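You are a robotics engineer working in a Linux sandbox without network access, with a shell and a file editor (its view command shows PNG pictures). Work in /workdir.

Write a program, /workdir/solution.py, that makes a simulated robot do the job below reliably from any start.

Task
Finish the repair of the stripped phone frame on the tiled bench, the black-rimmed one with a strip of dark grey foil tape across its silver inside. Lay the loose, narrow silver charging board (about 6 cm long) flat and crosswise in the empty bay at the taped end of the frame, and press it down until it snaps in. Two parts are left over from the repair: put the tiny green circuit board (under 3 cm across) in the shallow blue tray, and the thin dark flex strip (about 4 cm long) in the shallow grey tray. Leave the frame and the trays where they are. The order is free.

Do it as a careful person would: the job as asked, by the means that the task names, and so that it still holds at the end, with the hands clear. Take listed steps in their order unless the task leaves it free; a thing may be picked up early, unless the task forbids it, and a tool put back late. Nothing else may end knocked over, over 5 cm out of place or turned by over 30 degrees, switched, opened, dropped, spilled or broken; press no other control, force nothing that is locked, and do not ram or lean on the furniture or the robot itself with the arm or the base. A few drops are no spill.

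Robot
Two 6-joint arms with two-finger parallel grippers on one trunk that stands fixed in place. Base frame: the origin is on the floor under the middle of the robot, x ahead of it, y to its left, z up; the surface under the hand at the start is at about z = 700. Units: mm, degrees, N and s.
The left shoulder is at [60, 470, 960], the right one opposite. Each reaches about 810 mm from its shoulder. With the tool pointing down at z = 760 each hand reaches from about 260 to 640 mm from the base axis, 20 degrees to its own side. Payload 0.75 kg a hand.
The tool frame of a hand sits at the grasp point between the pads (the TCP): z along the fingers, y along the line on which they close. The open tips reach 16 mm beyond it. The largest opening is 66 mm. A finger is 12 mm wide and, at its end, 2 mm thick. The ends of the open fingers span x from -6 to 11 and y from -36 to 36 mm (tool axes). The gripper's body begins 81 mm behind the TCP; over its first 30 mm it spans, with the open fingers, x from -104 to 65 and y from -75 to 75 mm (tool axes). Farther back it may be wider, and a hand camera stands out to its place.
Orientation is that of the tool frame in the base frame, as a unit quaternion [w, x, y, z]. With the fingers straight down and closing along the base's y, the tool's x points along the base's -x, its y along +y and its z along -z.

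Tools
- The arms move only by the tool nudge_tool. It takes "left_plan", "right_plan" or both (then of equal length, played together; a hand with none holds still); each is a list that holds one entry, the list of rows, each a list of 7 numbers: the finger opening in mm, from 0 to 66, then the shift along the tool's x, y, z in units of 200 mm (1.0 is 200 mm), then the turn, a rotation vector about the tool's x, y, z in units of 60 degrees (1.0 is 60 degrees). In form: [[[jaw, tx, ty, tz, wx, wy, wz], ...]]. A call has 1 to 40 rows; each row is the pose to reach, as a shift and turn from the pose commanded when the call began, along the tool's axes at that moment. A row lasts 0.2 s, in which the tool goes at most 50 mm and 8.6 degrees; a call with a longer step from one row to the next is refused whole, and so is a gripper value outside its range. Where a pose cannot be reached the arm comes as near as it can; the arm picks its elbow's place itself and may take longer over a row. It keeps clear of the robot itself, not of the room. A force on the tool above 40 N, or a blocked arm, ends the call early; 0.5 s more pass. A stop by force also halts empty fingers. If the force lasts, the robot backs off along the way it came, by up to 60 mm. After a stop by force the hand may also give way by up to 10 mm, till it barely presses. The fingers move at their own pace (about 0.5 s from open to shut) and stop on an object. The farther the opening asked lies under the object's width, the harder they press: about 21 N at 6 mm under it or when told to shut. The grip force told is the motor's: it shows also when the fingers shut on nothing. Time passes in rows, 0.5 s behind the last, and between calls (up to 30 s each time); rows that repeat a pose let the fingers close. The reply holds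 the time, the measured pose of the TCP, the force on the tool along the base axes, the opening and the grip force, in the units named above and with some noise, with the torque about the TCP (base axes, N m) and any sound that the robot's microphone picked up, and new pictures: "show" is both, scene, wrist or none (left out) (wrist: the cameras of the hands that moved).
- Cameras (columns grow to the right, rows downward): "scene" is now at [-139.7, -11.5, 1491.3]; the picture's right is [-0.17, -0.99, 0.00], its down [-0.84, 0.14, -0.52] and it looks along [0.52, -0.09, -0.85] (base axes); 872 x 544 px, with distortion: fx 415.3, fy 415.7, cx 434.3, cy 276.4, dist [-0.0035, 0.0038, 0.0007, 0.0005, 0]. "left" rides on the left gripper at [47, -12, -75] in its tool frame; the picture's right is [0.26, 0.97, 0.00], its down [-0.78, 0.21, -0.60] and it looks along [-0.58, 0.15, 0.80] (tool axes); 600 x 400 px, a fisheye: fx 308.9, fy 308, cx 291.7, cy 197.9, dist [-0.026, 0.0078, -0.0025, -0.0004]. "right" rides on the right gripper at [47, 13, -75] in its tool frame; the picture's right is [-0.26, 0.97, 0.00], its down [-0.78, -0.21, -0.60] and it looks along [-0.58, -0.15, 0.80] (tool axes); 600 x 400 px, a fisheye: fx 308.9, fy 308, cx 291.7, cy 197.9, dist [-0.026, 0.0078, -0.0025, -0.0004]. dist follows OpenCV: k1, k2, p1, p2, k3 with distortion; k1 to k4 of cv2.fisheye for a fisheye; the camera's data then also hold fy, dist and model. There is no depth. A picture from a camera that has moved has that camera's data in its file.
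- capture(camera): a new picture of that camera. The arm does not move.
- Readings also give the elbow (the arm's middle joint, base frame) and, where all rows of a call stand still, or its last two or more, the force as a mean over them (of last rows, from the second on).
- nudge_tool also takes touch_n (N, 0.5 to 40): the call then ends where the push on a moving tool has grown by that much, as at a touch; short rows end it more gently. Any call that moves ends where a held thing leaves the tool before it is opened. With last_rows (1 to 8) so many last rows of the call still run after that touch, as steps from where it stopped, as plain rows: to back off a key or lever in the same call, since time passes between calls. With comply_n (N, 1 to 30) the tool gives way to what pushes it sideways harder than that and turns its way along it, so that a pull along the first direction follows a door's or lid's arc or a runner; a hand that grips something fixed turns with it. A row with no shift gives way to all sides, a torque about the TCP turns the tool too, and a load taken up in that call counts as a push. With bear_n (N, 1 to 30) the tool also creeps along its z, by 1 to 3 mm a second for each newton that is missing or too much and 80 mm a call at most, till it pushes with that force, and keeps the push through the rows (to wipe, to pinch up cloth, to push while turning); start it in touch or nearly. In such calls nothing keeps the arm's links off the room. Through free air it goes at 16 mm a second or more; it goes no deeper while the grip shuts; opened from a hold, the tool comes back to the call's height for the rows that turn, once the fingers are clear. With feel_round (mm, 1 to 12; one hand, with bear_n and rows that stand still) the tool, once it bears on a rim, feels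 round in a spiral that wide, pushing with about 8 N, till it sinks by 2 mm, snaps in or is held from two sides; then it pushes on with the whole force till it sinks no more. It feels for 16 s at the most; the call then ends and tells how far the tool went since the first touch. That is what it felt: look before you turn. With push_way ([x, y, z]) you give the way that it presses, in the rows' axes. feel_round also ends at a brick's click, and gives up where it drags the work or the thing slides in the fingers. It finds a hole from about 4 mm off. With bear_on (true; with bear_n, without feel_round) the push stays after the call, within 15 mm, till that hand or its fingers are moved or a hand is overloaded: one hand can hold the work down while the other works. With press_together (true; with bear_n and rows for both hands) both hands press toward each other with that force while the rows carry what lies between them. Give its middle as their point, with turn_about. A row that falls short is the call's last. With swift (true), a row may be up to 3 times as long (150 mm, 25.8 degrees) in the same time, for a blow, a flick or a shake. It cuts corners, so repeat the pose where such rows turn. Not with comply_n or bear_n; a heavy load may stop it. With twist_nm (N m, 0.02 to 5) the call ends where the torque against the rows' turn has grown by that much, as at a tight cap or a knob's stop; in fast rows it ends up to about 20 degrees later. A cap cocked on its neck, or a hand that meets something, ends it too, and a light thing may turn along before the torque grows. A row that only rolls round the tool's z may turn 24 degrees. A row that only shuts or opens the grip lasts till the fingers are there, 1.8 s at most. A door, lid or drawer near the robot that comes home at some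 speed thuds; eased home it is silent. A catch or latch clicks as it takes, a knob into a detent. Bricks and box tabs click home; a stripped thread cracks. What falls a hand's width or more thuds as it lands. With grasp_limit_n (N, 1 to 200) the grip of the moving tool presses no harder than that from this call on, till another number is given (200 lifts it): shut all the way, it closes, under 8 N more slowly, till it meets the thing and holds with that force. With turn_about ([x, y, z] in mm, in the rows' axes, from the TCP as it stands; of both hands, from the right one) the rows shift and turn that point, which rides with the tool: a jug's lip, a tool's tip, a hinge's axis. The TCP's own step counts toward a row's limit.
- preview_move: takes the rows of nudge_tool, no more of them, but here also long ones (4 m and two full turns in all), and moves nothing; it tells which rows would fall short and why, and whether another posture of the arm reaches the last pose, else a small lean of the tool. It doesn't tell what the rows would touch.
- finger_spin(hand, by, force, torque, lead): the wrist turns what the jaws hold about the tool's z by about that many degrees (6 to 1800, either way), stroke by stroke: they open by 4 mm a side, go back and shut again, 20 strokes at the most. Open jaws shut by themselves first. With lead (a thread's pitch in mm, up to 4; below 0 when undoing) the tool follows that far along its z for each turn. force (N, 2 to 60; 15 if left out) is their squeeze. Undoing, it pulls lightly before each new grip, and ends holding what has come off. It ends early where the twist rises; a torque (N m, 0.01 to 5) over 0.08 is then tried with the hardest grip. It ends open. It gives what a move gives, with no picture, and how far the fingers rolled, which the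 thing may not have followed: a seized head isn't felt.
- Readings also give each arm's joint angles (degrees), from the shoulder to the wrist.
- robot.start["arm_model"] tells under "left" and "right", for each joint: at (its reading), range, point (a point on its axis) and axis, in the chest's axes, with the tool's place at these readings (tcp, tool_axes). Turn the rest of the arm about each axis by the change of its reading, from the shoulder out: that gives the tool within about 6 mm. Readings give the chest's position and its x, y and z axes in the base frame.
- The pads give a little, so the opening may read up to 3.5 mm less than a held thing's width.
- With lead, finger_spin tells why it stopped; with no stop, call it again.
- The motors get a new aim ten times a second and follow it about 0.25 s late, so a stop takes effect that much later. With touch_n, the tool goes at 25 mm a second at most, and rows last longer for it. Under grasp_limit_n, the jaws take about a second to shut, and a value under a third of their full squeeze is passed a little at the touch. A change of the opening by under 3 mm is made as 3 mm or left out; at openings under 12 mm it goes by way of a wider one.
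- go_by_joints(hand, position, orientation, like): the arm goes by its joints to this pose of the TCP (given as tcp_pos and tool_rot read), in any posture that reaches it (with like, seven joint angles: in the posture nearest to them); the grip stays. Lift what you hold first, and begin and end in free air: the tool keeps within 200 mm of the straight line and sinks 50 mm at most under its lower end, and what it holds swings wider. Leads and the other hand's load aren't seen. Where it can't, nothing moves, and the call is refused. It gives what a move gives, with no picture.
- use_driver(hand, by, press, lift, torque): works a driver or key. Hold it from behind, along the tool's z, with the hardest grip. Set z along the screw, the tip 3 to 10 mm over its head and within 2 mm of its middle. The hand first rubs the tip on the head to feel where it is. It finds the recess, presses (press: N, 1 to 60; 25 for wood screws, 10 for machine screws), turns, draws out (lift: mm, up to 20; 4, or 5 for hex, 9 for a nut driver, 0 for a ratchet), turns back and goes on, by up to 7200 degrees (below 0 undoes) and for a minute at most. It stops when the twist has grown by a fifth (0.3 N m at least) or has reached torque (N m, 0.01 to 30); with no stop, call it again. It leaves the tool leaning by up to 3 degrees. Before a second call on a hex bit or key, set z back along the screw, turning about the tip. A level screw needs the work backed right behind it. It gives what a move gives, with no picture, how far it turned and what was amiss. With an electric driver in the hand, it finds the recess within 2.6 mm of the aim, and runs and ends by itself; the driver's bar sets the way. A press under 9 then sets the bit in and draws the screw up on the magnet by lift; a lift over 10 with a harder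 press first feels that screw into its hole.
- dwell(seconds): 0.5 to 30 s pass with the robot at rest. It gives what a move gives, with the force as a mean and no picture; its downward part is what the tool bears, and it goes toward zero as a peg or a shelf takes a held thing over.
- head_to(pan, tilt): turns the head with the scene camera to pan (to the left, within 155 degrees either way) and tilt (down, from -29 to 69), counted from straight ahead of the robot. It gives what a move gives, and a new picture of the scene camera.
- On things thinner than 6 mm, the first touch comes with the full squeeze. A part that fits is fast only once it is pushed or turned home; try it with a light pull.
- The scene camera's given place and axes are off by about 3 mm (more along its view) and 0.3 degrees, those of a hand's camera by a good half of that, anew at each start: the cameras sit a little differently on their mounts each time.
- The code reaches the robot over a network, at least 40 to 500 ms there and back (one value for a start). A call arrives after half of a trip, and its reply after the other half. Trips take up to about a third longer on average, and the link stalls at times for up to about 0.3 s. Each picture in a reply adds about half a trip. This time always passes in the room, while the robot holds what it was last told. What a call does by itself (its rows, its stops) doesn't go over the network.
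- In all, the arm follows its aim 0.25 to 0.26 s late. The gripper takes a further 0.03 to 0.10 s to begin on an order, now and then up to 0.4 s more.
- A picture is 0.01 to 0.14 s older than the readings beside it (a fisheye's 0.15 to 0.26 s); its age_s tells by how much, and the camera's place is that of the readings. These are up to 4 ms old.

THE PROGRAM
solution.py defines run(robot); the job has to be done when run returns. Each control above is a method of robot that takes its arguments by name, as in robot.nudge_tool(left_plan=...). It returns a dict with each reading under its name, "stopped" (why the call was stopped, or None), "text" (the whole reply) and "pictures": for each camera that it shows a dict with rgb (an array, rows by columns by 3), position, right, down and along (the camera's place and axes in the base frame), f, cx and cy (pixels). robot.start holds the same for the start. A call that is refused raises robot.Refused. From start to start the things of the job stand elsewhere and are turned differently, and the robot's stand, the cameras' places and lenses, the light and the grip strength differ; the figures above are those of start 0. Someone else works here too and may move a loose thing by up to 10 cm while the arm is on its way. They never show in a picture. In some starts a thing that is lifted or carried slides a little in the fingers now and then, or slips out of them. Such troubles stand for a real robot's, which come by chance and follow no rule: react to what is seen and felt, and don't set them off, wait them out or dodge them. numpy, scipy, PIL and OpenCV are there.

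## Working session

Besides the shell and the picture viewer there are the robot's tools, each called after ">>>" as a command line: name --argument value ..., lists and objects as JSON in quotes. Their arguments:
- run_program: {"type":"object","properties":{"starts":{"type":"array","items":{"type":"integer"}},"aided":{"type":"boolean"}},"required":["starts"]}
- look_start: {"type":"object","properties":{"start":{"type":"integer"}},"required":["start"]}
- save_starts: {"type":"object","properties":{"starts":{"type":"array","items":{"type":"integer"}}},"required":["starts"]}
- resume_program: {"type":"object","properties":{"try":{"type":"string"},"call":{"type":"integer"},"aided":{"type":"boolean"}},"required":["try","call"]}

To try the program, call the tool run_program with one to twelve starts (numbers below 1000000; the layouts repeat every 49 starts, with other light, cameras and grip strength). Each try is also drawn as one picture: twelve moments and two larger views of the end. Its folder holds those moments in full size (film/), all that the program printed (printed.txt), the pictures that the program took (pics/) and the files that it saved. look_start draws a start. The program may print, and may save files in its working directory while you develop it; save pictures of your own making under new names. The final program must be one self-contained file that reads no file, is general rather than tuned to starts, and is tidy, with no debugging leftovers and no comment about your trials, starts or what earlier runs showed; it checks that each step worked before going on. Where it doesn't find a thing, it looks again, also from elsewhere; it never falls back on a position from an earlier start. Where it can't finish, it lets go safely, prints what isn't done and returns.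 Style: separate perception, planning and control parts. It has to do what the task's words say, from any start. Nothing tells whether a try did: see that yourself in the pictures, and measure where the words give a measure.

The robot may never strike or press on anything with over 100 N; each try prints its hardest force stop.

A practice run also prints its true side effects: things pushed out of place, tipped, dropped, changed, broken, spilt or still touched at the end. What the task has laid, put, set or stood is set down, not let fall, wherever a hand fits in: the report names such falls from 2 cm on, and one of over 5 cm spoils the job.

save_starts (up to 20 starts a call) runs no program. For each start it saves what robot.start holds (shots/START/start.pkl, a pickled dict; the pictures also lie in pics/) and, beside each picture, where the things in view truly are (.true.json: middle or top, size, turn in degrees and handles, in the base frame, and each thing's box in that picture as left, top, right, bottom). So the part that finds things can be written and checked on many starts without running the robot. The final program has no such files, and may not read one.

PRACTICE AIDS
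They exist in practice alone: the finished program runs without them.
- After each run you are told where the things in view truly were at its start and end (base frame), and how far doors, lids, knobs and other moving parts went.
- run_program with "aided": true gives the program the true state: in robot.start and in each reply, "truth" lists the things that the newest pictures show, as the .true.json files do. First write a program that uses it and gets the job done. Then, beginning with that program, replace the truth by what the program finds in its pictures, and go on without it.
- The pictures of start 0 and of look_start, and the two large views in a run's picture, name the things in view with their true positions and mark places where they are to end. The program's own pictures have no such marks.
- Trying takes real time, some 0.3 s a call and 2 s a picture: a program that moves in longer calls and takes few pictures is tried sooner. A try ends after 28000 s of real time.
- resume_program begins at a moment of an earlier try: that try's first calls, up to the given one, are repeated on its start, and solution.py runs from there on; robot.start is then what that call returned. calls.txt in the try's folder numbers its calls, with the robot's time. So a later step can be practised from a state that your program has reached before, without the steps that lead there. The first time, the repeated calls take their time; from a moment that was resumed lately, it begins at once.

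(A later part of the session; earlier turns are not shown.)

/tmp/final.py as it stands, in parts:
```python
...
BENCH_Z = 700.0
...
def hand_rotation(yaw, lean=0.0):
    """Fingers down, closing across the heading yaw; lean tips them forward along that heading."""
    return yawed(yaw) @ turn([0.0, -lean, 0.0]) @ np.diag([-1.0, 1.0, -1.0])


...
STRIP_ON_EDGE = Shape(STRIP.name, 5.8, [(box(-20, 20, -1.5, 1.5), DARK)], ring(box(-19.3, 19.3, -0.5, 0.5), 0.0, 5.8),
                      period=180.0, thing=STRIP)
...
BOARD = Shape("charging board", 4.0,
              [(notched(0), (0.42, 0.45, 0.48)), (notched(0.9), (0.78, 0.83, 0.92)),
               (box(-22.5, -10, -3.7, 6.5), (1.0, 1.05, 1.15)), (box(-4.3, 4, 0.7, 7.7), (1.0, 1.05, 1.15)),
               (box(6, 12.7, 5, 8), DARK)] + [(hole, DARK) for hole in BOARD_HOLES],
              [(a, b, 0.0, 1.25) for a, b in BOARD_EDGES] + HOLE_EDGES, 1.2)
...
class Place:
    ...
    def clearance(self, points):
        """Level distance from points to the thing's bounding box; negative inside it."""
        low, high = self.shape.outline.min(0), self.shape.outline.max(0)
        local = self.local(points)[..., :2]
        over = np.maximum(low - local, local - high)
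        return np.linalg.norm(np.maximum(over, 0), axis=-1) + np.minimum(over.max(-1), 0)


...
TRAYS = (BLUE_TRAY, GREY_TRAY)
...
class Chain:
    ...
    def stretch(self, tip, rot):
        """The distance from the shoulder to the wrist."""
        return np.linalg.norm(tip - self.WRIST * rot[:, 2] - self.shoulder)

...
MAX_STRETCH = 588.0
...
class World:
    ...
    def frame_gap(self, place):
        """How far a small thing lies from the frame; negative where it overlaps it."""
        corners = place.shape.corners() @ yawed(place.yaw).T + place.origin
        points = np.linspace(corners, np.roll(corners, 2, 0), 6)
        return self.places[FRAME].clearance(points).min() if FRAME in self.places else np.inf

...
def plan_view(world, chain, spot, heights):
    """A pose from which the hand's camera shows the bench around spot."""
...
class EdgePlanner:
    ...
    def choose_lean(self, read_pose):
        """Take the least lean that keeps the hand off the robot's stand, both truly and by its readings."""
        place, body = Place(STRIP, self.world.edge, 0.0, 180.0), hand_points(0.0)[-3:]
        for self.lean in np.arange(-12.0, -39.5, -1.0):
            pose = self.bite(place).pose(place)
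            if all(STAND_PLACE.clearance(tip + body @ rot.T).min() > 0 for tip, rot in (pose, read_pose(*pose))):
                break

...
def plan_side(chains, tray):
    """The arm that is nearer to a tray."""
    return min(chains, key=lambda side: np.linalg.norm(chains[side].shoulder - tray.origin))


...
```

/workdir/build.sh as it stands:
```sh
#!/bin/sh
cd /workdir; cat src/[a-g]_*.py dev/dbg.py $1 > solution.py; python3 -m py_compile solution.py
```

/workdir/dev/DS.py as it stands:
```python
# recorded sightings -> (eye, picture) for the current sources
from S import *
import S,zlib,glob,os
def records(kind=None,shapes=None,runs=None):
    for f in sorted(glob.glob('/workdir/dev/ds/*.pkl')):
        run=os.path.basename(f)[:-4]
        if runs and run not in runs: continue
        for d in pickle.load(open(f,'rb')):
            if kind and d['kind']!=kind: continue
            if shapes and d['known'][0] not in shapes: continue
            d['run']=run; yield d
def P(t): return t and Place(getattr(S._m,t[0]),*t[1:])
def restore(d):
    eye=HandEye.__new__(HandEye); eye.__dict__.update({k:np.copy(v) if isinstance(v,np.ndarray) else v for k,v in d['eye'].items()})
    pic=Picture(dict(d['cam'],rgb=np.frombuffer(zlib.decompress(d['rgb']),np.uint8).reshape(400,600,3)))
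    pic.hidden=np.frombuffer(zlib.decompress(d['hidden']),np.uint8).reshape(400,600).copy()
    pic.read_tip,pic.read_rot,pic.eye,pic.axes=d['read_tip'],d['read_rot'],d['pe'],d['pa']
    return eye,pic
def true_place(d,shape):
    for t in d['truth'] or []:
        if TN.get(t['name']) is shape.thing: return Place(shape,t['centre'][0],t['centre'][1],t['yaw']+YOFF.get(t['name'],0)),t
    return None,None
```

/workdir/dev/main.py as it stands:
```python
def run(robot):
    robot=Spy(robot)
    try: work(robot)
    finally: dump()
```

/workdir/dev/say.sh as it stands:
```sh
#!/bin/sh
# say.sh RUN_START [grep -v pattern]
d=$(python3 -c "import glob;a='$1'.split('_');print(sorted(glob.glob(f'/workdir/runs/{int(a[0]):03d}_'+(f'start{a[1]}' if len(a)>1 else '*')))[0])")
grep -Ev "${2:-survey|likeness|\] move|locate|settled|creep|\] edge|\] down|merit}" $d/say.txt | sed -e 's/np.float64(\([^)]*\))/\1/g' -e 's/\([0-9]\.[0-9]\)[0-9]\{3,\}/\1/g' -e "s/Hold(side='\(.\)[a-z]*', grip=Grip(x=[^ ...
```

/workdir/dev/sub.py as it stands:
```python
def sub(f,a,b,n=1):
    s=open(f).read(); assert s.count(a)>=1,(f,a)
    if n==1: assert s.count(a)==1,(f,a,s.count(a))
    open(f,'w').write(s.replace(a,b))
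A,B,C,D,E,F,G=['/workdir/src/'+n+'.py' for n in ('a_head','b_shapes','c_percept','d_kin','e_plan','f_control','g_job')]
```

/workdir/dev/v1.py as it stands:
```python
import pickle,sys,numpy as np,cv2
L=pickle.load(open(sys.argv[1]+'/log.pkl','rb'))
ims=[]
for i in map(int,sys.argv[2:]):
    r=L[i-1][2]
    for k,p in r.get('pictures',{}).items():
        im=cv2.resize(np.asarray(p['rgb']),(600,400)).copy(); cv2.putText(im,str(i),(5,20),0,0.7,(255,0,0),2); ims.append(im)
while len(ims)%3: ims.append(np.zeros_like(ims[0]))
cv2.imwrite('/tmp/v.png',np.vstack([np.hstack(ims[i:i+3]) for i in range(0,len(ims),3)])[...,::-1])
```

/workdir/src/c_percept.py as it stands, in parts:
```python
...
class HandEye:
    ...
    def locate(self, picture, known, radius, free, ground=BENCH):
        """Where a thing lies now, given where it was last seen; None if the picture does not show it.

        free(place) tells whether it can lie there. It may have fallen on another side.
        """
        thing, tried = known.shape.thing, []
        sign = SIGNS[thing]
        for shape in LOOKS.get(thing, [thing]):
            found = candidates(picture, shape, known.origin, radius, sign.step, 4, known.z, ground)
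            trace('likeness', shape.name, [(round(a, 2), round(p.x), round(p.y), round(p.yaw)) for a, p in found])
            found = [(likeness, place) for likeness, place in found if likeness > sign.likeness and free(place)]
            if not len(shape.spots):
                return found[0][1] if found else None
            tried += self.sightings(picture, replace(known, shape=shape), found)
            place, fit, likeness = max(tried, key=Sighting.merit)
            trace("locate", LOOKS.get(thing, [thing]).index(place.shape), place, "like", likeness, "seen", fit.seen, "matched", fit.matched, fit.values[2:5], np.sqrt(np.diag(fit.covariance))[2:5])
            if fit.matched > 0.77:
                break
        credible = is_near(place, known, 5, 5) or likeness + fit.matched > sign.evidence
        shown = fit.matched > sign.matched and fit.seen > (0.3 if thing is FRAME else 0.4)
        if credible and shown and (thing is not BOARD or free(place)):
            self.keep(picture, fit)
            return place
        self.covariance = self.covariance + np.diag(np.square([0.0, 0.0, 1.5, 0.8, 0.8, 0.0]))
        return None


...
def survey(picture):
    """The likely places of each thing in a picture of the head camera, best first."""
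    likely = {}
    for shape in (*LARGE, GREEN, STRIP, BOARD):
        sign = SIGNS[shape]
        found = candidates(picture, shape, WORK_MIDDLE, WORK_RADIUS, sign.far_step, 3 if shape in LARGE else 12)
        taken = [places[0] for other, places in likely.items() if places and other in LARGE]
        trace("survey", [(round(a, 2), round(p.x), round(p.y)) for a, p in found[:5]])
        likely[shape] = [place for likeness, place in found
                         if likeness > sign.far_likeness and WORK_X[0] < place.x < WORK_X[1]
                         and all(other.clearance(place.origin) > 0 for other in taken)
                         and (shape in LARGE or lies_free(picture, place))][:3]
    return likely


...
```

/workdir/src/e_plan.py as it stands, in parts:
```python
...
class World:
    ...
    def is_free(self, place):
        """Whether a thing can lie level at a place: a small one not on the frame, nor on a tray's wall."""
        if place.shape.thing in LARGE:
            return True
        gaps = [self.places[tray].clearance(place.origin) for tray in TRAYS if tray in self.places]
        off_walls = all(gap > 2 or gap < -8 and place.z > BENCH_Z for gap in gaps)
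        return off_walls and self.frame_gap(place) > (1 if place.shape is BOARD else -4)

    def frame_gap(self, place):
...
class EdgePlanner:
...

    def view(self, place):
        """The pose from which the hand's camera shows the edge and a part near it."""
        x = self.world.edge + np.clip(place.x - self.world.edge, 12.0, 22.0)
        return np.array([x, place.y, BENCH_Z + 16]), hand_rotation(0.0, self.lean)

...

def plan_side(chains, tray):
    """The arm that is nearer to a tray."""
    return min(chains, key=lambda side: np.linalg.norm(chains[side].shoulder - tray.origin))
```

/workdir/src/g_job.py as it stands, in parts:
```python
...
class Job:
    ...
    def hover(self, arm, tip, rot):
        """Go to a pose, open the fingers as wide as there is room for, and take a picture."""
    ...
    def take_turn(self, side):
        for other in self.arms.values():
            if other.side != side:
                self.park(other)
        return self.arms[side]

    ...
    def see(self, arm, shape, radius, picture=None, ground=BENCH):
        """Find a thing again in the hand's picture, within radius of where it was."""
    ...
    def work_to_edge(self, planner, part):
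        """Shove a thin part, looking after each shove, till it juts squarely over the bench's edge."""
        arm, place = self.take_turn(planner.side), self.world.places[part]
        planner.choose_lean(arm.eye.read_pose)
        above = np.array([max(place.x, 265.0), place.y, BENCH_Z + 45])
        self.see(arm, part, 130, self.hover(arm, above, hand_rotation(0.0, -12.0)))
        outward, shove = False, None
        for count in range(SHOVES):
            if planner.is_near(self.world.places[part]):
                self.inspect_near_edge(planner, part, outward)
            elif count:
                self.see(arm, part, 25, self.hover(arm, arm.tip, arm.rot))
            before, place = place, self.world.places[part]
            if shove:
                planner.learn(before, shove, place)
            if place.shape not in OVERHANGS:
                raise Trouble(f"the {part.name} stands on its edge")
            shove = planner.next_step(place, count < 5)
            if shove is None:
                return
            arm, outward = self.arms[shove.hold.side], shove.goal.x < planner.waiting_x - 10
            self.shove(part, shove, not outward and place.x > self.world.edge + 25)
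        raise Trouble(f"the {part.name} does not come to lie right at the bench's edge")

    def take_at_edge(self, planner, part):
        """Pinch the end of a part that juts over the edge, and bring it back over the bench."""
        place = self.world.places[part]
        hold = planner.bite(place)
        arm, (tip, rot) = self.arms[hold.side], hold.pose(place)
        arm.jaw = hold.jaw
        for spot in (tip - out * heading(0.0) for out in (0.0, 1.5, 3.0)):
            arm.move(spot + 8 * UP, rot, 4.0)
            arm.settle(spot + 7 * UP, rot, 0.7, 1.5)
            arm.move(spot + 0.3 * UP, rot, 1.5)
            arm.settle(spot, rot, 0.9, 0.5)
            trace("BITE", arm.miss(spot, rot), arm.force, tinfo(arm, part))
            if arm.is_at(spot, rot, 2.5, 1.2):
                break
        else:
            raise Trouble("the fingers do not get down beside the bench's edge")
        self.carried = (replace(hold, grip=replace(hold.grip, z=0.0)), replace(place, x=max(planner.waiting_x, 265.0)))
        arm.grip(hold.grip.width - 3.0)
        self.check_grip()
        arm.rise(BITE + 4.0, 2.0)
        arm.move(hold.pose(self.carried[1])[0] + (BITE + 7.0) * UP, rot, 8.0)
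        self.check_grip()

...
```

```bash
cd /workdir && X='survey|creep|\] edge|merit|likeness|lower|settled'; dev/say.sh 53_106 "$X" | awk -F'[][]' '$2>=70 && $2<=112' | cut -c1-200; echo; dev/say.sh 53_110 "$X" | awk -F'[][]' '$2>=222' | cut -c1-200
```

```text
[70] SOUND ['heard: snap']
[70] press 10.0 [ 6.04 -5.41 9.38] 704.86 T 0.7 0.2 z[702.0, 706.0] yaw1.0 tilt0 [('far ', 0.1)]
[71] pressed [ 0.1 -0.92 -0.19 0.39 0.51 -0.27] [ 16.2 -14.4 -1.8] T 0.7 0.2 z[702.0, 706.0] yaw1.0 tilt0 [('far ', 0.0)]
[73] move left [491.22 19.38 721.51] miss [ 0.18 -0.11 0.8 ]
[74] locate 0 phone frame(432.0,-3.1,202.6) like 0.7 seen 0.85 matched 0.89 [ 1.91 -1.33 -0.12] [0.15 0.24 0.16]
[74] saw phone frame(432.0,-3.1,202.6) err(-1.0,0.9,-0)
[74] track 1.98 (array([-0.15, -0.13, -0.29, 2.12, -6.97, 1.38]), 1.0, 0.7)
[74] saw charging board(489.9,20.9,-66.8) err(-1.1,-0.1,-1)
[74] inspect [0.16 0.21 1.24] 0.68
[74] inspect [0.16 0.21 1.24] 0.68
[75] move left [481.38 40.93 720.43] miss [-0.07 1.39 -0.09]
[76] locate 0 phone frame(432.3,-2.5,202.5) like 0.69 seen 0.86 matched 0.87 [ 1.42 -1.3 -0.08] [0.22 0.24 0.12]
[76] saw phone frame(432.3,-2.5,202.5) err(-0.7,1.5,-0)
[77] move left [471.58 65.93 710.68] miss [0.06 0.36 0.39]
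[79] move left [472.4 65.17 713.8 ] miss [0.17 0.17 0.11]
[80] move left [481.74 41.46 713.43] miss [0.58 0.32 2.27]
[86] on end l g0.0 w0.0, flip=180.0, lean=-20) -49.0 0.0 -0.12 0.34 [ 3.95 -3.38 2.54] T 0.7 0.2 z[702.0, 706.0] yaw1.0 tilt0 [('near', -0.0), ('far ', 0.0)]
[87] press 10.0 [ 7.83 -7.03 8.81] 704.58 T 0.3 -0.7 z[701.0, 706.0] yaw1.0 tilt0 [('near', -0.0), ('far ', 0.2)]
[88] press 17.0 [ 3.24 -3.66 17.87] 704.48 T 0.3 -0.7 z[701.0, 706.0] yaw1.0 tilt1 [('near', -0.0), ('far ', 0.4)]
[89] press 23.5 [10.29 -9.84 26.39] 704.22 T 0.3 -0.7 z[701.0, 706.0] yaw1.0 tilt1 [('near', -0.0), ('far ', 0.7)]
[90] pressed end 0.08 [-0.85 0.71] [10.3 -9.4 0.2] T 0.7 0.2 z[702.0, 706.0] yaw1.0 tilt0 [('near', -0.0), ('far ', 0.1)]
[91] move left [482.59 40.74 718.64] miss [-0.64 -0.73 0.31]
[92] locate 0 phone frame(432.7,-3.1,202.3) like 0.72 seen 0.85 matched 0.88 [ 1.38 -1.36 -0.08] [0.2 0.2 0.1]
[92] saw phone frame(432.7,-3.1,202.3) err(-1.3,0.9,-1)
[92] track 2.1 (array([ 0.02, 0.06, -1.44, 1.51, 8.05, -0.93]), 1.0, 0.8)
[92] saw charging board(490.6,20.7,-66.8) err(-0.4,0.7,-1)
[92] inspect [0.08 0.12 0.08] 0.89
[92] inspect [0.08 0.12 0.08] 0.89
[93] move left [481.94 41.17 870. ] miss [0.3 0.08 2.41]
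[94] move left [ 380. 260. 1040.] miss [-0.05 -0.91 1.77]
[95] TROUBLE Trouble("a pose is out of the arm's reach")
[96] move left [438.47 95.02 790. ] miss [ 1.17 -0.27 1.24]
[97] locate 0 flex strip(493.7,45.3,294.1) like 0.5 seen 1.0 matched 0.42 [-0.3 -1.45 0.11] [3.57 1.45 1.7 ]
[97] locate 1 flex strip(449.4,28.1,383.9) like 0.5 seen 0.87 matched 0.56 [11.62 -4.4 -0.77] [4.34 1.69 1.82]
[97] locate 2 flex strip(379.7,12.9,22.1) like 0.81 seen 1.0 matched 0.74 [-6.94 -3.99 -2.74] [3.97 1.57 1.61]
[97] tray blue tray(494.0,252.0,81.0) err(-2.0,-4.0,-180)
[98] move left [439.75 94.86 789.86] miss [-0.07 -1.35 4.53]
[99] move left [368.11 29.54 770. ] miss [0.62 0.1 2.11]
[100] move left [368.11 29.54 745. ] miss [ 0.48 -0.94 3.33]
[101] locate 0 flex strip(247.9,-22.8,269.4) like 0.64 seen 0.7 matched 0.46 [-5.74 -4.63 -2.2 ] [4.25 1.56 1.62]
[101] locate 0 flex strip(247.9,-22.8,269.4) like 0.64 seen 0.7 matched 0.46 [-5.74 -4.63 -2.2 ] [4.25 1.56 1.62]
[101] locate 2 flex strip(375.7,11.7,22.7) like 0.74 seen 1.0 matched 0.75 [-10.9 -5.97 -2.24] [3.72 1.35 1.76]
[101] found flex strip(375.7,11.7,22.7) ['err(35.7,139.7,110) VARIANT', 'err(35.7,139.7,110) VARIANT']
[101] TROUBLE Trouble('neither hand can take the flex strip to its place')
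[102] move left [368.77 28.61 755.38] miss [ 0.77 -0.37 1.85]
[103] move left [352.76 45.1 790. ] miss [ 0.25 -0.4 0.2 ]
[104] locate 0 flex strip(249.4,0.8,269.7) like 0.66 seen 0.66 matched 0.46 [-10.89 -5.97 -2.24] [3.94 1.4 1.67]
[104] locate 0 flex strip(249.4,0.8,269.7) like 0.66 seen 0.66 matched 0.46 [-10.89 -5.97 -2.24] [3.94 1.4 1.67]
[104] locate 2 flex strip(407.4,-60.4,22.1) like 0.82 seen 1.0 matched 0.39 [-10.53 -5.86 -2.53] [3.13 1.22 1.59]
[105] move left [352.92 44.79 870. ] miss [ 0.26 -0.13 0.78]
[106] move left [ 380. 260. 1040.] miss [ 0.19 -1.28 1.82]
[108] move right [ 314.35 -159.34 790. ] miss [-0.51 -0.25 0.42]
[109] locate 0 flex strip(345.0,-136.9,271.3) like 0.87 seen 1.0 matched 0.97 [ 4.18 0.12 -1.23] [2.69 2.09 2.25]
[109] tray grey tray(491.0,-227.0,127.3) err(4.0,-12.0,178)
[110] move right [ 314.08 -159.01 790.4 ] miss [-0.23 0.97 0.84]
[111] move right [ 331.86 -152.25 745. ] miss [-1.04 0.31 0.56]
[112] locate 0 flex strip(343.3,-134.3,271.3) like 0.86 seen 1.0 matched 0.95 [ 3.39 0.48 -1.49] [1.67 1.58 1.78]
[112] tray grey tray(489.0,-223.0,127.3) err(2.0,-8.0,178)
[112] found flex strip(343.3,-134.3,271.3) ['err(3.3,-6.3,-2)', 'err(3.3,-6.3,-2)']

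[222] move left [311.65 154.48 708.02] miss [-0.66 0.8 -0.1 ]
[222] grip 22.2 15.9 T(326.0,162.0,710.0,y-179,t0)
[223] move left [310.95 155.34 735. ] miss [-0.8 -0.18 -1.05]
[225] move left [550.98 157.96 735.02] miss [0.47 0.29 2.56]
[226] tray blue tray(547.0,114.0,90.2) err(-3.0,-6.0,-180)
[227] move left [544.37 152.51 717.02] miss [1.34 0.48 3.29]
[227] grip 22.2 15.4 T(534.0,159.0,719.0,y1,t3)
[228] set down [ 3.54 -1.68 4. ] [ 2.24 -1.18 7.26] T(536.0,157.0,706.0,y1,t3)
[230] move left [547.55 150.36 712.09] miss [-0.31 0.79 0.15]
[232] move left [546.81 151.48 737.42] miss [-1.03 0.71 -0.92]
[233] locate 0 green board(534.7,153.9,-0.3) like 0.75 seen 1.0 matched 0.48 [-1.88 3.08 1.88] [0.73 1.94 1.83]
[233] locate 0 green board(534.7,153.9,-0.3) like 0.75 seen 1.0 matched 0.48 [-1.88 3.08 1.88] [0.73 1.94 1.83]
[233] tray blue tray(547.0,114.0,90.2) err(-2.0,-7.0,-180)
[233] TROUBLE Lost('the green board is not where it was')
[234] move left [498.22 176.49 790. ] miss [-0.76 -0.18 -0.27]
[235] locate 0 green board(533.9,154.4,0.2) like 0.45 seen 1.0 matched 0.58 [-4.84 1.34 1.65] [1.94 1.64 1.26]
[235] locate 0 green board(533.9,154.4,0.2) like 0.45 seen 1.0 matched 0.58 [-4.84 1.34 1.65] [1.94 1.64 1.26]
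[235] tray blue tray(545.0,114.0,88.2) err(-4.0,-7.0,178)
[236] move left [497.52 176.37 788.81] miss [-0.82 0.75 -1.04]
[237] move left [517.09 165.58 745. ] miss [-1.07 1.11 1.63]
[238] locate 0 green board(533.7,155.1,-0.4) like 0.45 seen 1.0 matched 0.72 [-3.38 2.36 2.3 ] [0.83 0.96 0.8 ]
[238] locate 0 green board(533.7,155.1,-0.4) like 0.45 seen 1.0 matched 0.72 [-3.38 2.36 2.3 ] [0.83 0.96 0.8 ]
[238] tray blue tray(545.0,114.0,88.2) err(-4.0,-7.0,178)
[238] found green board(533.7,155.1,-0.4) ['err(-1.3,-2.9,-0)', 'err(161.7,-5.9,-55)']
[239] move left [516.44 166.54 870. ] miss [-0.48 0.86 0.5 ]
[240] move left [ 380. 260. 1040.] miss [0.52 0.21 0.89]
```

```bash
cd /workdir && grep survey runs/053_start106/say.txt | head -18 | cut -c1-200; cd dev; python3 v1.py ../runs/053_start106 6 95 97 101 104 108; ls; cat t22.py | head -40
```

```text
[6] survey [(0.72, 500, 260), (0.39, 490, 210), (0.35, 485, -215)]
[6] survey [(0.66, 485, -215), (0.53, 500, 260), (0.4, 135, -380)]
[6] survey [(0.77, 432, -6), (0.63, 501, 24), (0.56, 852, 255)]
[6] survey [(0.77, 310, 194), (0.47, 308, 194), (0.46, 654, 282), (0.42, 520, -320), (0.42, 518, -322)]
[6] survey [(0.79, 496, 38), (0.77, 340, -128), (0.76, 494, 44), (0.75, 130, -448), (0.75, 128, -448)]
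[6] survey [(0.54, 370, 132), (0.44, 558, 194), (0.42, 558, 194), (0.4, 534, -308), (0.39, 570, 266)]
[95] survey [(0.71, 500, 260), (0.38, 490, 210), (0.35, 485, -215)]
[95] survey [(0.66, 485, -215), (0.53, 500, 260), (0.4, 135, -380)]
[95] survey [(0.75, 435, -3), (0.62, 504, 27), (0.55, 852, 180)]
[95] survey [(0.76, 310, 194), (0.46, 308, 194), (0.44, 654, 282), (0.42, 520, -320), (0.42, 518, -322)]
[95] survey [(0.76, 340, -128), (0.76, 128, -448), (0.75, 128, -448), (0.74, 34, 462), (0.74, 500, 38)]
[95] survey [(0.41, 558, 194), (0.4, 558, 194), (0.39, 534, -308), (0.39, 454, 182), (0.39, 132, -454)]
[107] survey [(0.72, 500, 260), (0.38, 490, 210), (0.35, 485, -215)]
[107] survey [(0.66, 485, -215), (0.53, 500, 260), (0.4, 135, -380)]
[107] survey [(0.75, 435, -3), (0.62, 504, 27), (0.55, 852, 255)]
[107] survey [(0.76, 310, 194), (0.47, 654, 282), (0.46, 308, 194), (0.42, 518, -322), (0.42, 520, -320)]
[107] survey [(0.76, 340, -128), (0.75, 130, -448), (0.75, 34, 462), (0.75, 130, -448), (0.75, 500, 38)]
[107] survey [(0.43, 558, 194), (0.43, 558, 194), (0.4, 534, -308), (0.39, 532, -310), (0.38, 584, -268)]
DS.py
S.py
_all.py
ba.py
base.py
calls.py
cam.py
ck.py
course.py
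dbg.py
ds
ds2
e1.py
e10.py
e11.py
e12.py
e13.py
e14.py
e15.py
e16.py
e17.py
e18.py
e19.py
e2.py
e20.py
e21.py
e22.py
e25.py
e26.py
e3.py
e4.py
e5.py
e6.py
e7.py
e8.py
e9.py
ed.py
ed2.py
edge.py
final.py
fit.py
h.py
jm.py
jr.py
jr2.py
kin.py
lay.pkl
lg.py
main.py
mkds.py
mklay.py
mktray.py
mont.py
mv.py
rect.py
replay.py
rp.py
say.sh
sub.py
t.py
t10.py
t11.py
t12.py
t13.py
t14.py
t15.py
t16.py
t17.py
t18.py
t19.py
t2.py
t20.py
t21.py
t22.py
t23.py
t24.py
t25.py
t26.py
t27.py
t28.py
t29.py
t3.py
t30.py
t31.py
t32.py
t33.py
t34.py
t35.py
t36.py
t37.py
t38.py
t39.py
t4.py
t40.py
t41.py
t42.py
t43.py
t44.py
t45.py
t46.py
t47.py
t48.py
t49.py
t5.py
t50.py
t51.py
t52.py
t53.py
t54.py
t55.py
t56.py
t57.py
t58.py
t59.py
t6.py
t7.py
t8.py
t9.py
tmp.pkl
trials.py
v1.py
views.py
# regression of locate on all recorded part sightings: prints only changes and failures
from DS import *
import collections
last=[]
S._m.trace=lambda *a: last.append(a) if a[0]=='locate' else None
n=collections.Counter(); ims=[]; labels=[]
for d in records('locate',[x for x in dir(S._m) if x.startswith(tuple(sys.argv[1].split(',')))],sys.argv[2:]):
    eye,pic=restore(d); known=P(d['known']); got=P(d['got']); last.clear()
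    T,t=true_place(d,known.shape); fr=true_place(d,FRAME)[0]
    q=eye.locate(pic,known,d['radius'],lambda p:not(fr and fr.clearance(p.origin)<2),d['ground'])
    there=bool(T) and distance(T,known)<d['radius']+10 and not(fr and fr.clearance(T.origin)<0) and abs(t['foot_top_z'][0]-known.z)<1.5 and pic.shows(pic.pixels(T.origin[None]))[0]
    def kind(p):
        if not p: return 'lost' if there else 'none'
        if not T or distance(T,p)>25: return 'FALSE'
        if (p.shape is p.shape.thing)!=(t['tilt']<45): return 'SIDE'
        return 'ok' if t['tilt']>45 or abs(wrap(p.yaw-T.yaw))<15 else 'FLIP'
    a,b=kind(got),kind(q); n[known.shape.thing.name,a,b]+=1
    if b not in('ok','none') or (a=='ok' and (not q or distance(q,got)>1.5)):
        l=last[-1]
        print(d['run'],d['call'],known.shape.name[:5],'r',d['radius'],'h%.0f'%(pic.eye[2]-700),a,'->',b,'v',l[1],'like %.2f seen %.2f m %.2f'%(l[4],l[6],l[8]),'d %.1f'%distance(l[2],T) if T else '', 'tilt',t and t['tilt'],flush=True)
for k in sorted(n): print(k,n[k])
```

View /tmp/v.png

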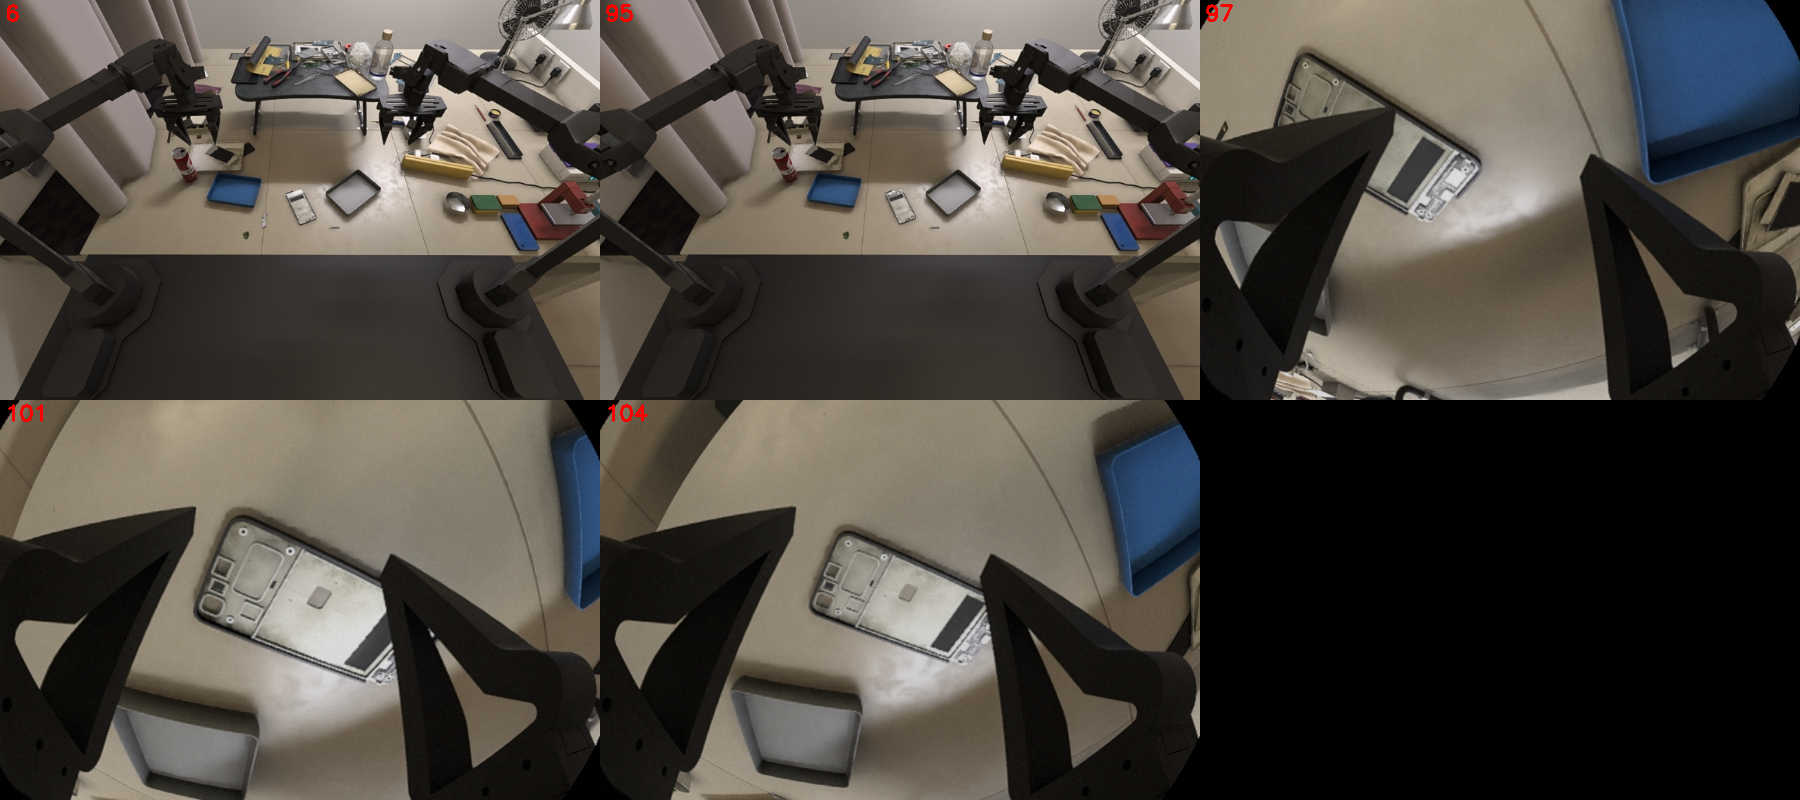

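```bash
cd /workdir/dev && python3 - <<'EOF'
from sub import *
sub(C,"and all(other.clearance(place.origin) > 0 for other in taken)","and all(other.clearance(place.origin) > 6 for other in taken)")
sub(C,"        if credible and shown and (thing is not BOARD or free(place)):\n","        if credible and shown and (place.shape not in (BOARD, STRIP_ON_EDGE) or free(place)):\n")
sub(E,"""        gaps = [self.places[tray].clearance(place.origin) for tray in TRAYS if tray in self.places]
        off_walls = all(gap > 2 or gap < -8 and place.z > BENCH_Z for gap in gaps)
        return off_walls and self.frame_gap(place) > (1 if place.shape is BOARD else -4)
""","""        margin = {BOARD: 1.0, STRIP_ON_EDGE: 6.0}.get(place.shape, -4.0)   # a rim looks much like the strip on its edge
        gaps = [self.places[tray].clearance(place.origin) for tray in TRAYS if tray in self.places]
        off_walls = all(gap > max(2.0, margin) or gap < -8 and place.z > BENCH_Z for gap in gaps)
        return off_walls and self.frame_gap(place) > margin
""")
sub(E,'''def plan_side(chains, tray):
    """The arm that is nearer to a tray."""
    return min(chains, key=lambda side: np.linalg.norm(chains[side].shoulder - tray.origin))''','''def plan_side(chains, place):
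    """The arm that is nearer to a place."""
    return min(chains, key=lambda side: np.linalg.norm(chains[side].shoulder - place.origin))''')
sub(G,"""        arm, place = self.take_turn(planner.side), self.world.places[part]
        planner.choose_lean(arm.eye.read_pose)
        above = np.array([max(place.x, 265.0), place.y, BENCH_Z + 45])
        self.see(arm, part, 130, self.hover(arm, above, hand_rotation(0.0, -12.0)))
""","""        place = self.world.places[part]
        planner.choose_lean(self.arms[planner.side].eye.read_pose)
        arm = self.take_turn(plan_side(self.chains, place))
        self.see(arm, part, 130, self.hover(arm, *planner.first_view(arm.chain, place)))
""")
sub(E,'''    def view(self, place):
        """The pose from which the hand's camera shows the edge''','''    def first_view(self, chain, place):
        """The pose from which a hand's camera shows a part and the bench around it."""
        pose = np.array([max(place.x, 265.0), place.y, BENCH_Z + 45]), hand_rotation(0.0, -12.0)
        return pose if chain.stretch(*pose) < MAX_STRETCH else plan_view(self.world, chain, place.origin, (45, 90))

    def view(self, place):
        """The pose from which the hand's camera shows the edge''')
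EOF
cd ..; ./build.sh dev/main.py;  X='survey|creep|\] edge|merit|likeness|lower|settled|move|tray'; dev/say.sh 53_103 "$X" | awk -F'[][]' '($2>=24 && $2<=50)||($2>=117 && $2<=128)' | cut -c1-180; echo; dev/say.sh 53_105 "$X" | awk -F'[][]' '$2>=104 && $2<=116' | cut -c1-180; echo; dev/say.sh 53_112 "$X" | awk -F'[][]' '$2>=56 && $2<=72' | cut -c1-180
```

```text
[25] grip 7.8 13.4 T(369.0,32.0,705.0,y0,t24)
[26] grip 7.8 14.1 T(369.0,32.0,717.0,y0,t24)
[27] roll -13.6 0.78 0.62
[32] grip 7.8 13.7 T(443.0,-25.0,732.0,y65,t24)
[32] TROUBLE Trouble('the charging board does not show in the hand')
[36] grip 7.8 13.8 T(370.0,28.0,721.0,y0,t24)
[37] set down [ 0.47 -1.19 -1.18] [-8.54 9.94 7.05] T(371.0,28.0,705.0,y0,t24)
[43] locate 0 charging board(370.9,29.8,356.0) like 0.55 seen 1.0 matched 0.72 [-7.35 3.3 -3. ] [2.16 1.72 0.9 ]
[46] locate 0 charging board(369.9,28.2,356.1) like 0.54 seen 1.0 matched 0.82 [-2.77 4.26 -2.15] [1.05 1.24 0.7 ]
[46] found charging board(369.9,28.2,356.1) ['err(-1.1,2.2,-4)', 'err(-0.1,-1.8,-4)']
[46] inspect [15.98 90.5 -1.5 ] -66.2
[49] PLAN 14.43 False l g90.0 w8.2, flip=0.0, lean=-20) charging board(442.6,-28.0,422.3)
[119] locate 0 flex strip(336.4,-269.4,303.5) like 0.9 seen 1.0 matched 0.96 [-1.03 -1.09 -0.34] [1.15 2.6 1.81]
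[119] saw flex strip(336.4,-269.4,303.5) err(0.4,-4.4,2)
[119] SHOVE r g-0.5 w5.8, flip=0.0, lean=0.0) flex strip(334.7,-272.6,360.0)
[121] locate 0 flex strip(336.4,-269.4,303.5) like 0.5 seen 1.0 matched 0.0 [-1.03 -1.09 -0.34] [3.3 2.88 2.19]
[121] locate 0 flex strip(336.4,-269.4,303.5) like 0.5 seen 1.0 matched 0.0 [-1.03 -1.09 -0.34] [3.3 2.88 2.19]
[121] locate 0 flex strip(336.4,-269.4,303.5) like 0.5 seen 1.0 matched 0.0 [-1.03 -1.09 -0.34] [3.3 2.88 2.19]
[121] TROUBLE Lost('the flex strip is not where it was')
[124] locate 0 flex strip(378.8,-296.0,305.0) like 0.8 seen 1.0 matched 0.88 [-1.96 -1.14 -0.1 ] [3.61 1.65 1.83]
[126] locate 0 flex strip(377.7,-296.3,304.7) like 0.87 seen 1.0 matched 0.87 [ 1.06 -1.04 1.05] [0.87 1.4 1.39]
[126] found flex strip(377.7,-296.3,304.7) ['err(41.7,-31.3,4)', 'err(-1.3,-2.3,3)']
[128] locate 0 flex strip(378.8,-297.6,304.0) like 0.9 seen 1.0 matched 0.98 [-0.51 -1.03 0.44] [0.69 1.54 1.41]
[128] saw flex strip(378.8,-297.6,304.0) err(-0.2,-3.6,2)
[128] SHOVE r g-0.5 w5.8, flip=0.0, lean=0.0) flex strip(377.1,-300.7,360.0)

[109] locate 0 green board(326.0,262.0,305.5) like 0.45 seen 1.0 matched 0.0 [-2.09 0.04 -0.41] [5.36 2.18 2.15]
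[109] locate 0 green board(326.0,262.0,305.5) like 0.45 seen 1.0 matched 0.0 [-2.09 0.04 -0.41] [5.36 2.18 2.15]
[109] TROUBLE Lost('the green board is not where it was')
[111] locate 0 green board(343.6,336.4,309.1) like 0.84 seen 1.0 matched 0.85 [-0.71 -0.23 -0.34] [1.76 1.13 1.03]
[113] locate 0 green board(346.4,335.8,308.9) like 0.81 seen 1.0 matched 0.84 [-0.91 0.5 -0.67] [0.78 0.71 0.8 ]
[113] found green board(346.4,335.8,308.9) ['err(1.4,0.8,2)', 'err(27.4,74.8,3)']
[115] locate 0 green board(347.0,334.7,308.9) like 0.88 seen 1.0 matched 0.83 [-0.73 0.43 -0.81] [0.38 1.05 1.04]
[115] saw green board(347.0,334.7,308.9) err(2.0,-0.3,2)
[115] SHOVE l g90.0 w26.9, flip=0.0, lean=0.0) green board(345.0,335.2,180.0)

[59] SOUND ['heard: snap']
[59] press 10.0 [5.85 6.95 7.14] 704.75 T -0.5 0.6 z[701.0, 706.0] yaw0.0 tilt1 []
[60] pressed [ 0.95 1.2 0.14 -0.1 0.78 0.19] [ 3.8 4.5 -0.1] T 0.5 0.2 z[701.0, 706.0] yaw0.0 tilt1 []
[63] locate 0 phone frame(349.6,-48.0,197.4) like 0.59 seen 0.58 matched 0.84 [-2.21 -3.4 -1.53] [0.11 0.23 0.21]
[63] saw phone frame(349.6,-48.0,197.4) err(-3.4,4.0,-4)
[63] track 1.5 None
[63] TROUBLE Lost('the charging board is not where it was')
[66] locate 0 charging board(411.5,-29.5,288.2) like 0.38 seen 1.0 matched 0.69 [-4.66 -3.28 -1.24] [1.1 0.87 0.85]
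[66] locate 0 phone frame(352.4,-46.3,197.4) like 0.74 seen 0.8 matched 0.82 [-1.42 -2.62 -1.13] [0.57 0.57 0.44]
[66] saw phone frame(352.4,-46.3,197.4) err(-0.6,5.7,-4)
[66] track 1.89 (array([ 0.05, 0.31, -1.27, 0.09, 0.85, -0.43]), 1.0, 0.7)
[68] locate 0 charging board(411.1,-27.2,-71.8) like 0.38 seen 1.0 matched 0.58 [-3.49 -2.68 -1.11] [0.64 0.65 0.53]
[68] locate 0 phone frame(351.3,-45.3,197.3) like 0.74 seen 0.67 matched 0.89 [-2.26 -2.64 -1. ] [0.4 0.51 0.31]
[68] saw phone frame(351.3,-45.3,197.3) err(-1.7,6.7,-4)
[68] track 1.81 (array([ 0.09, 1.13, -1.5 , 6.22, 0.83, -0.09]), 1.0, 0.7)
[68] found charging board(411.5,-26.8,-72.0) ['err(91.5,-106.8,-72)', 'err(0.5,3.2,-3)']
[68] inspect [0.26 0.49 0. ] 0.69
[68] inspect [0.26 0.49 0. ] 0.69
```

```bash
cd /workdir; ls runs | tail -3; wc -l solution.py; cat build.sh; wc -l src/*.py 2>/dev/null || wc -l dev/src/*.py
```

```text
053_start111
053_start112
053_start99
2135 solution.py
#!/bin/sh
cd /workdir; cat src/[a-g]_*.py dev/dbg.py $1 > solution.py; python3 -m py_compile solution.py
    68 src/a_head.py
   197 src/b_shapes.py
   542 src/c_percept.py
   117 src/d_kin.py
   444 src/e_plan.py
   199 src/f_control.py
   528 src/g_job.py
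  2095 total
```

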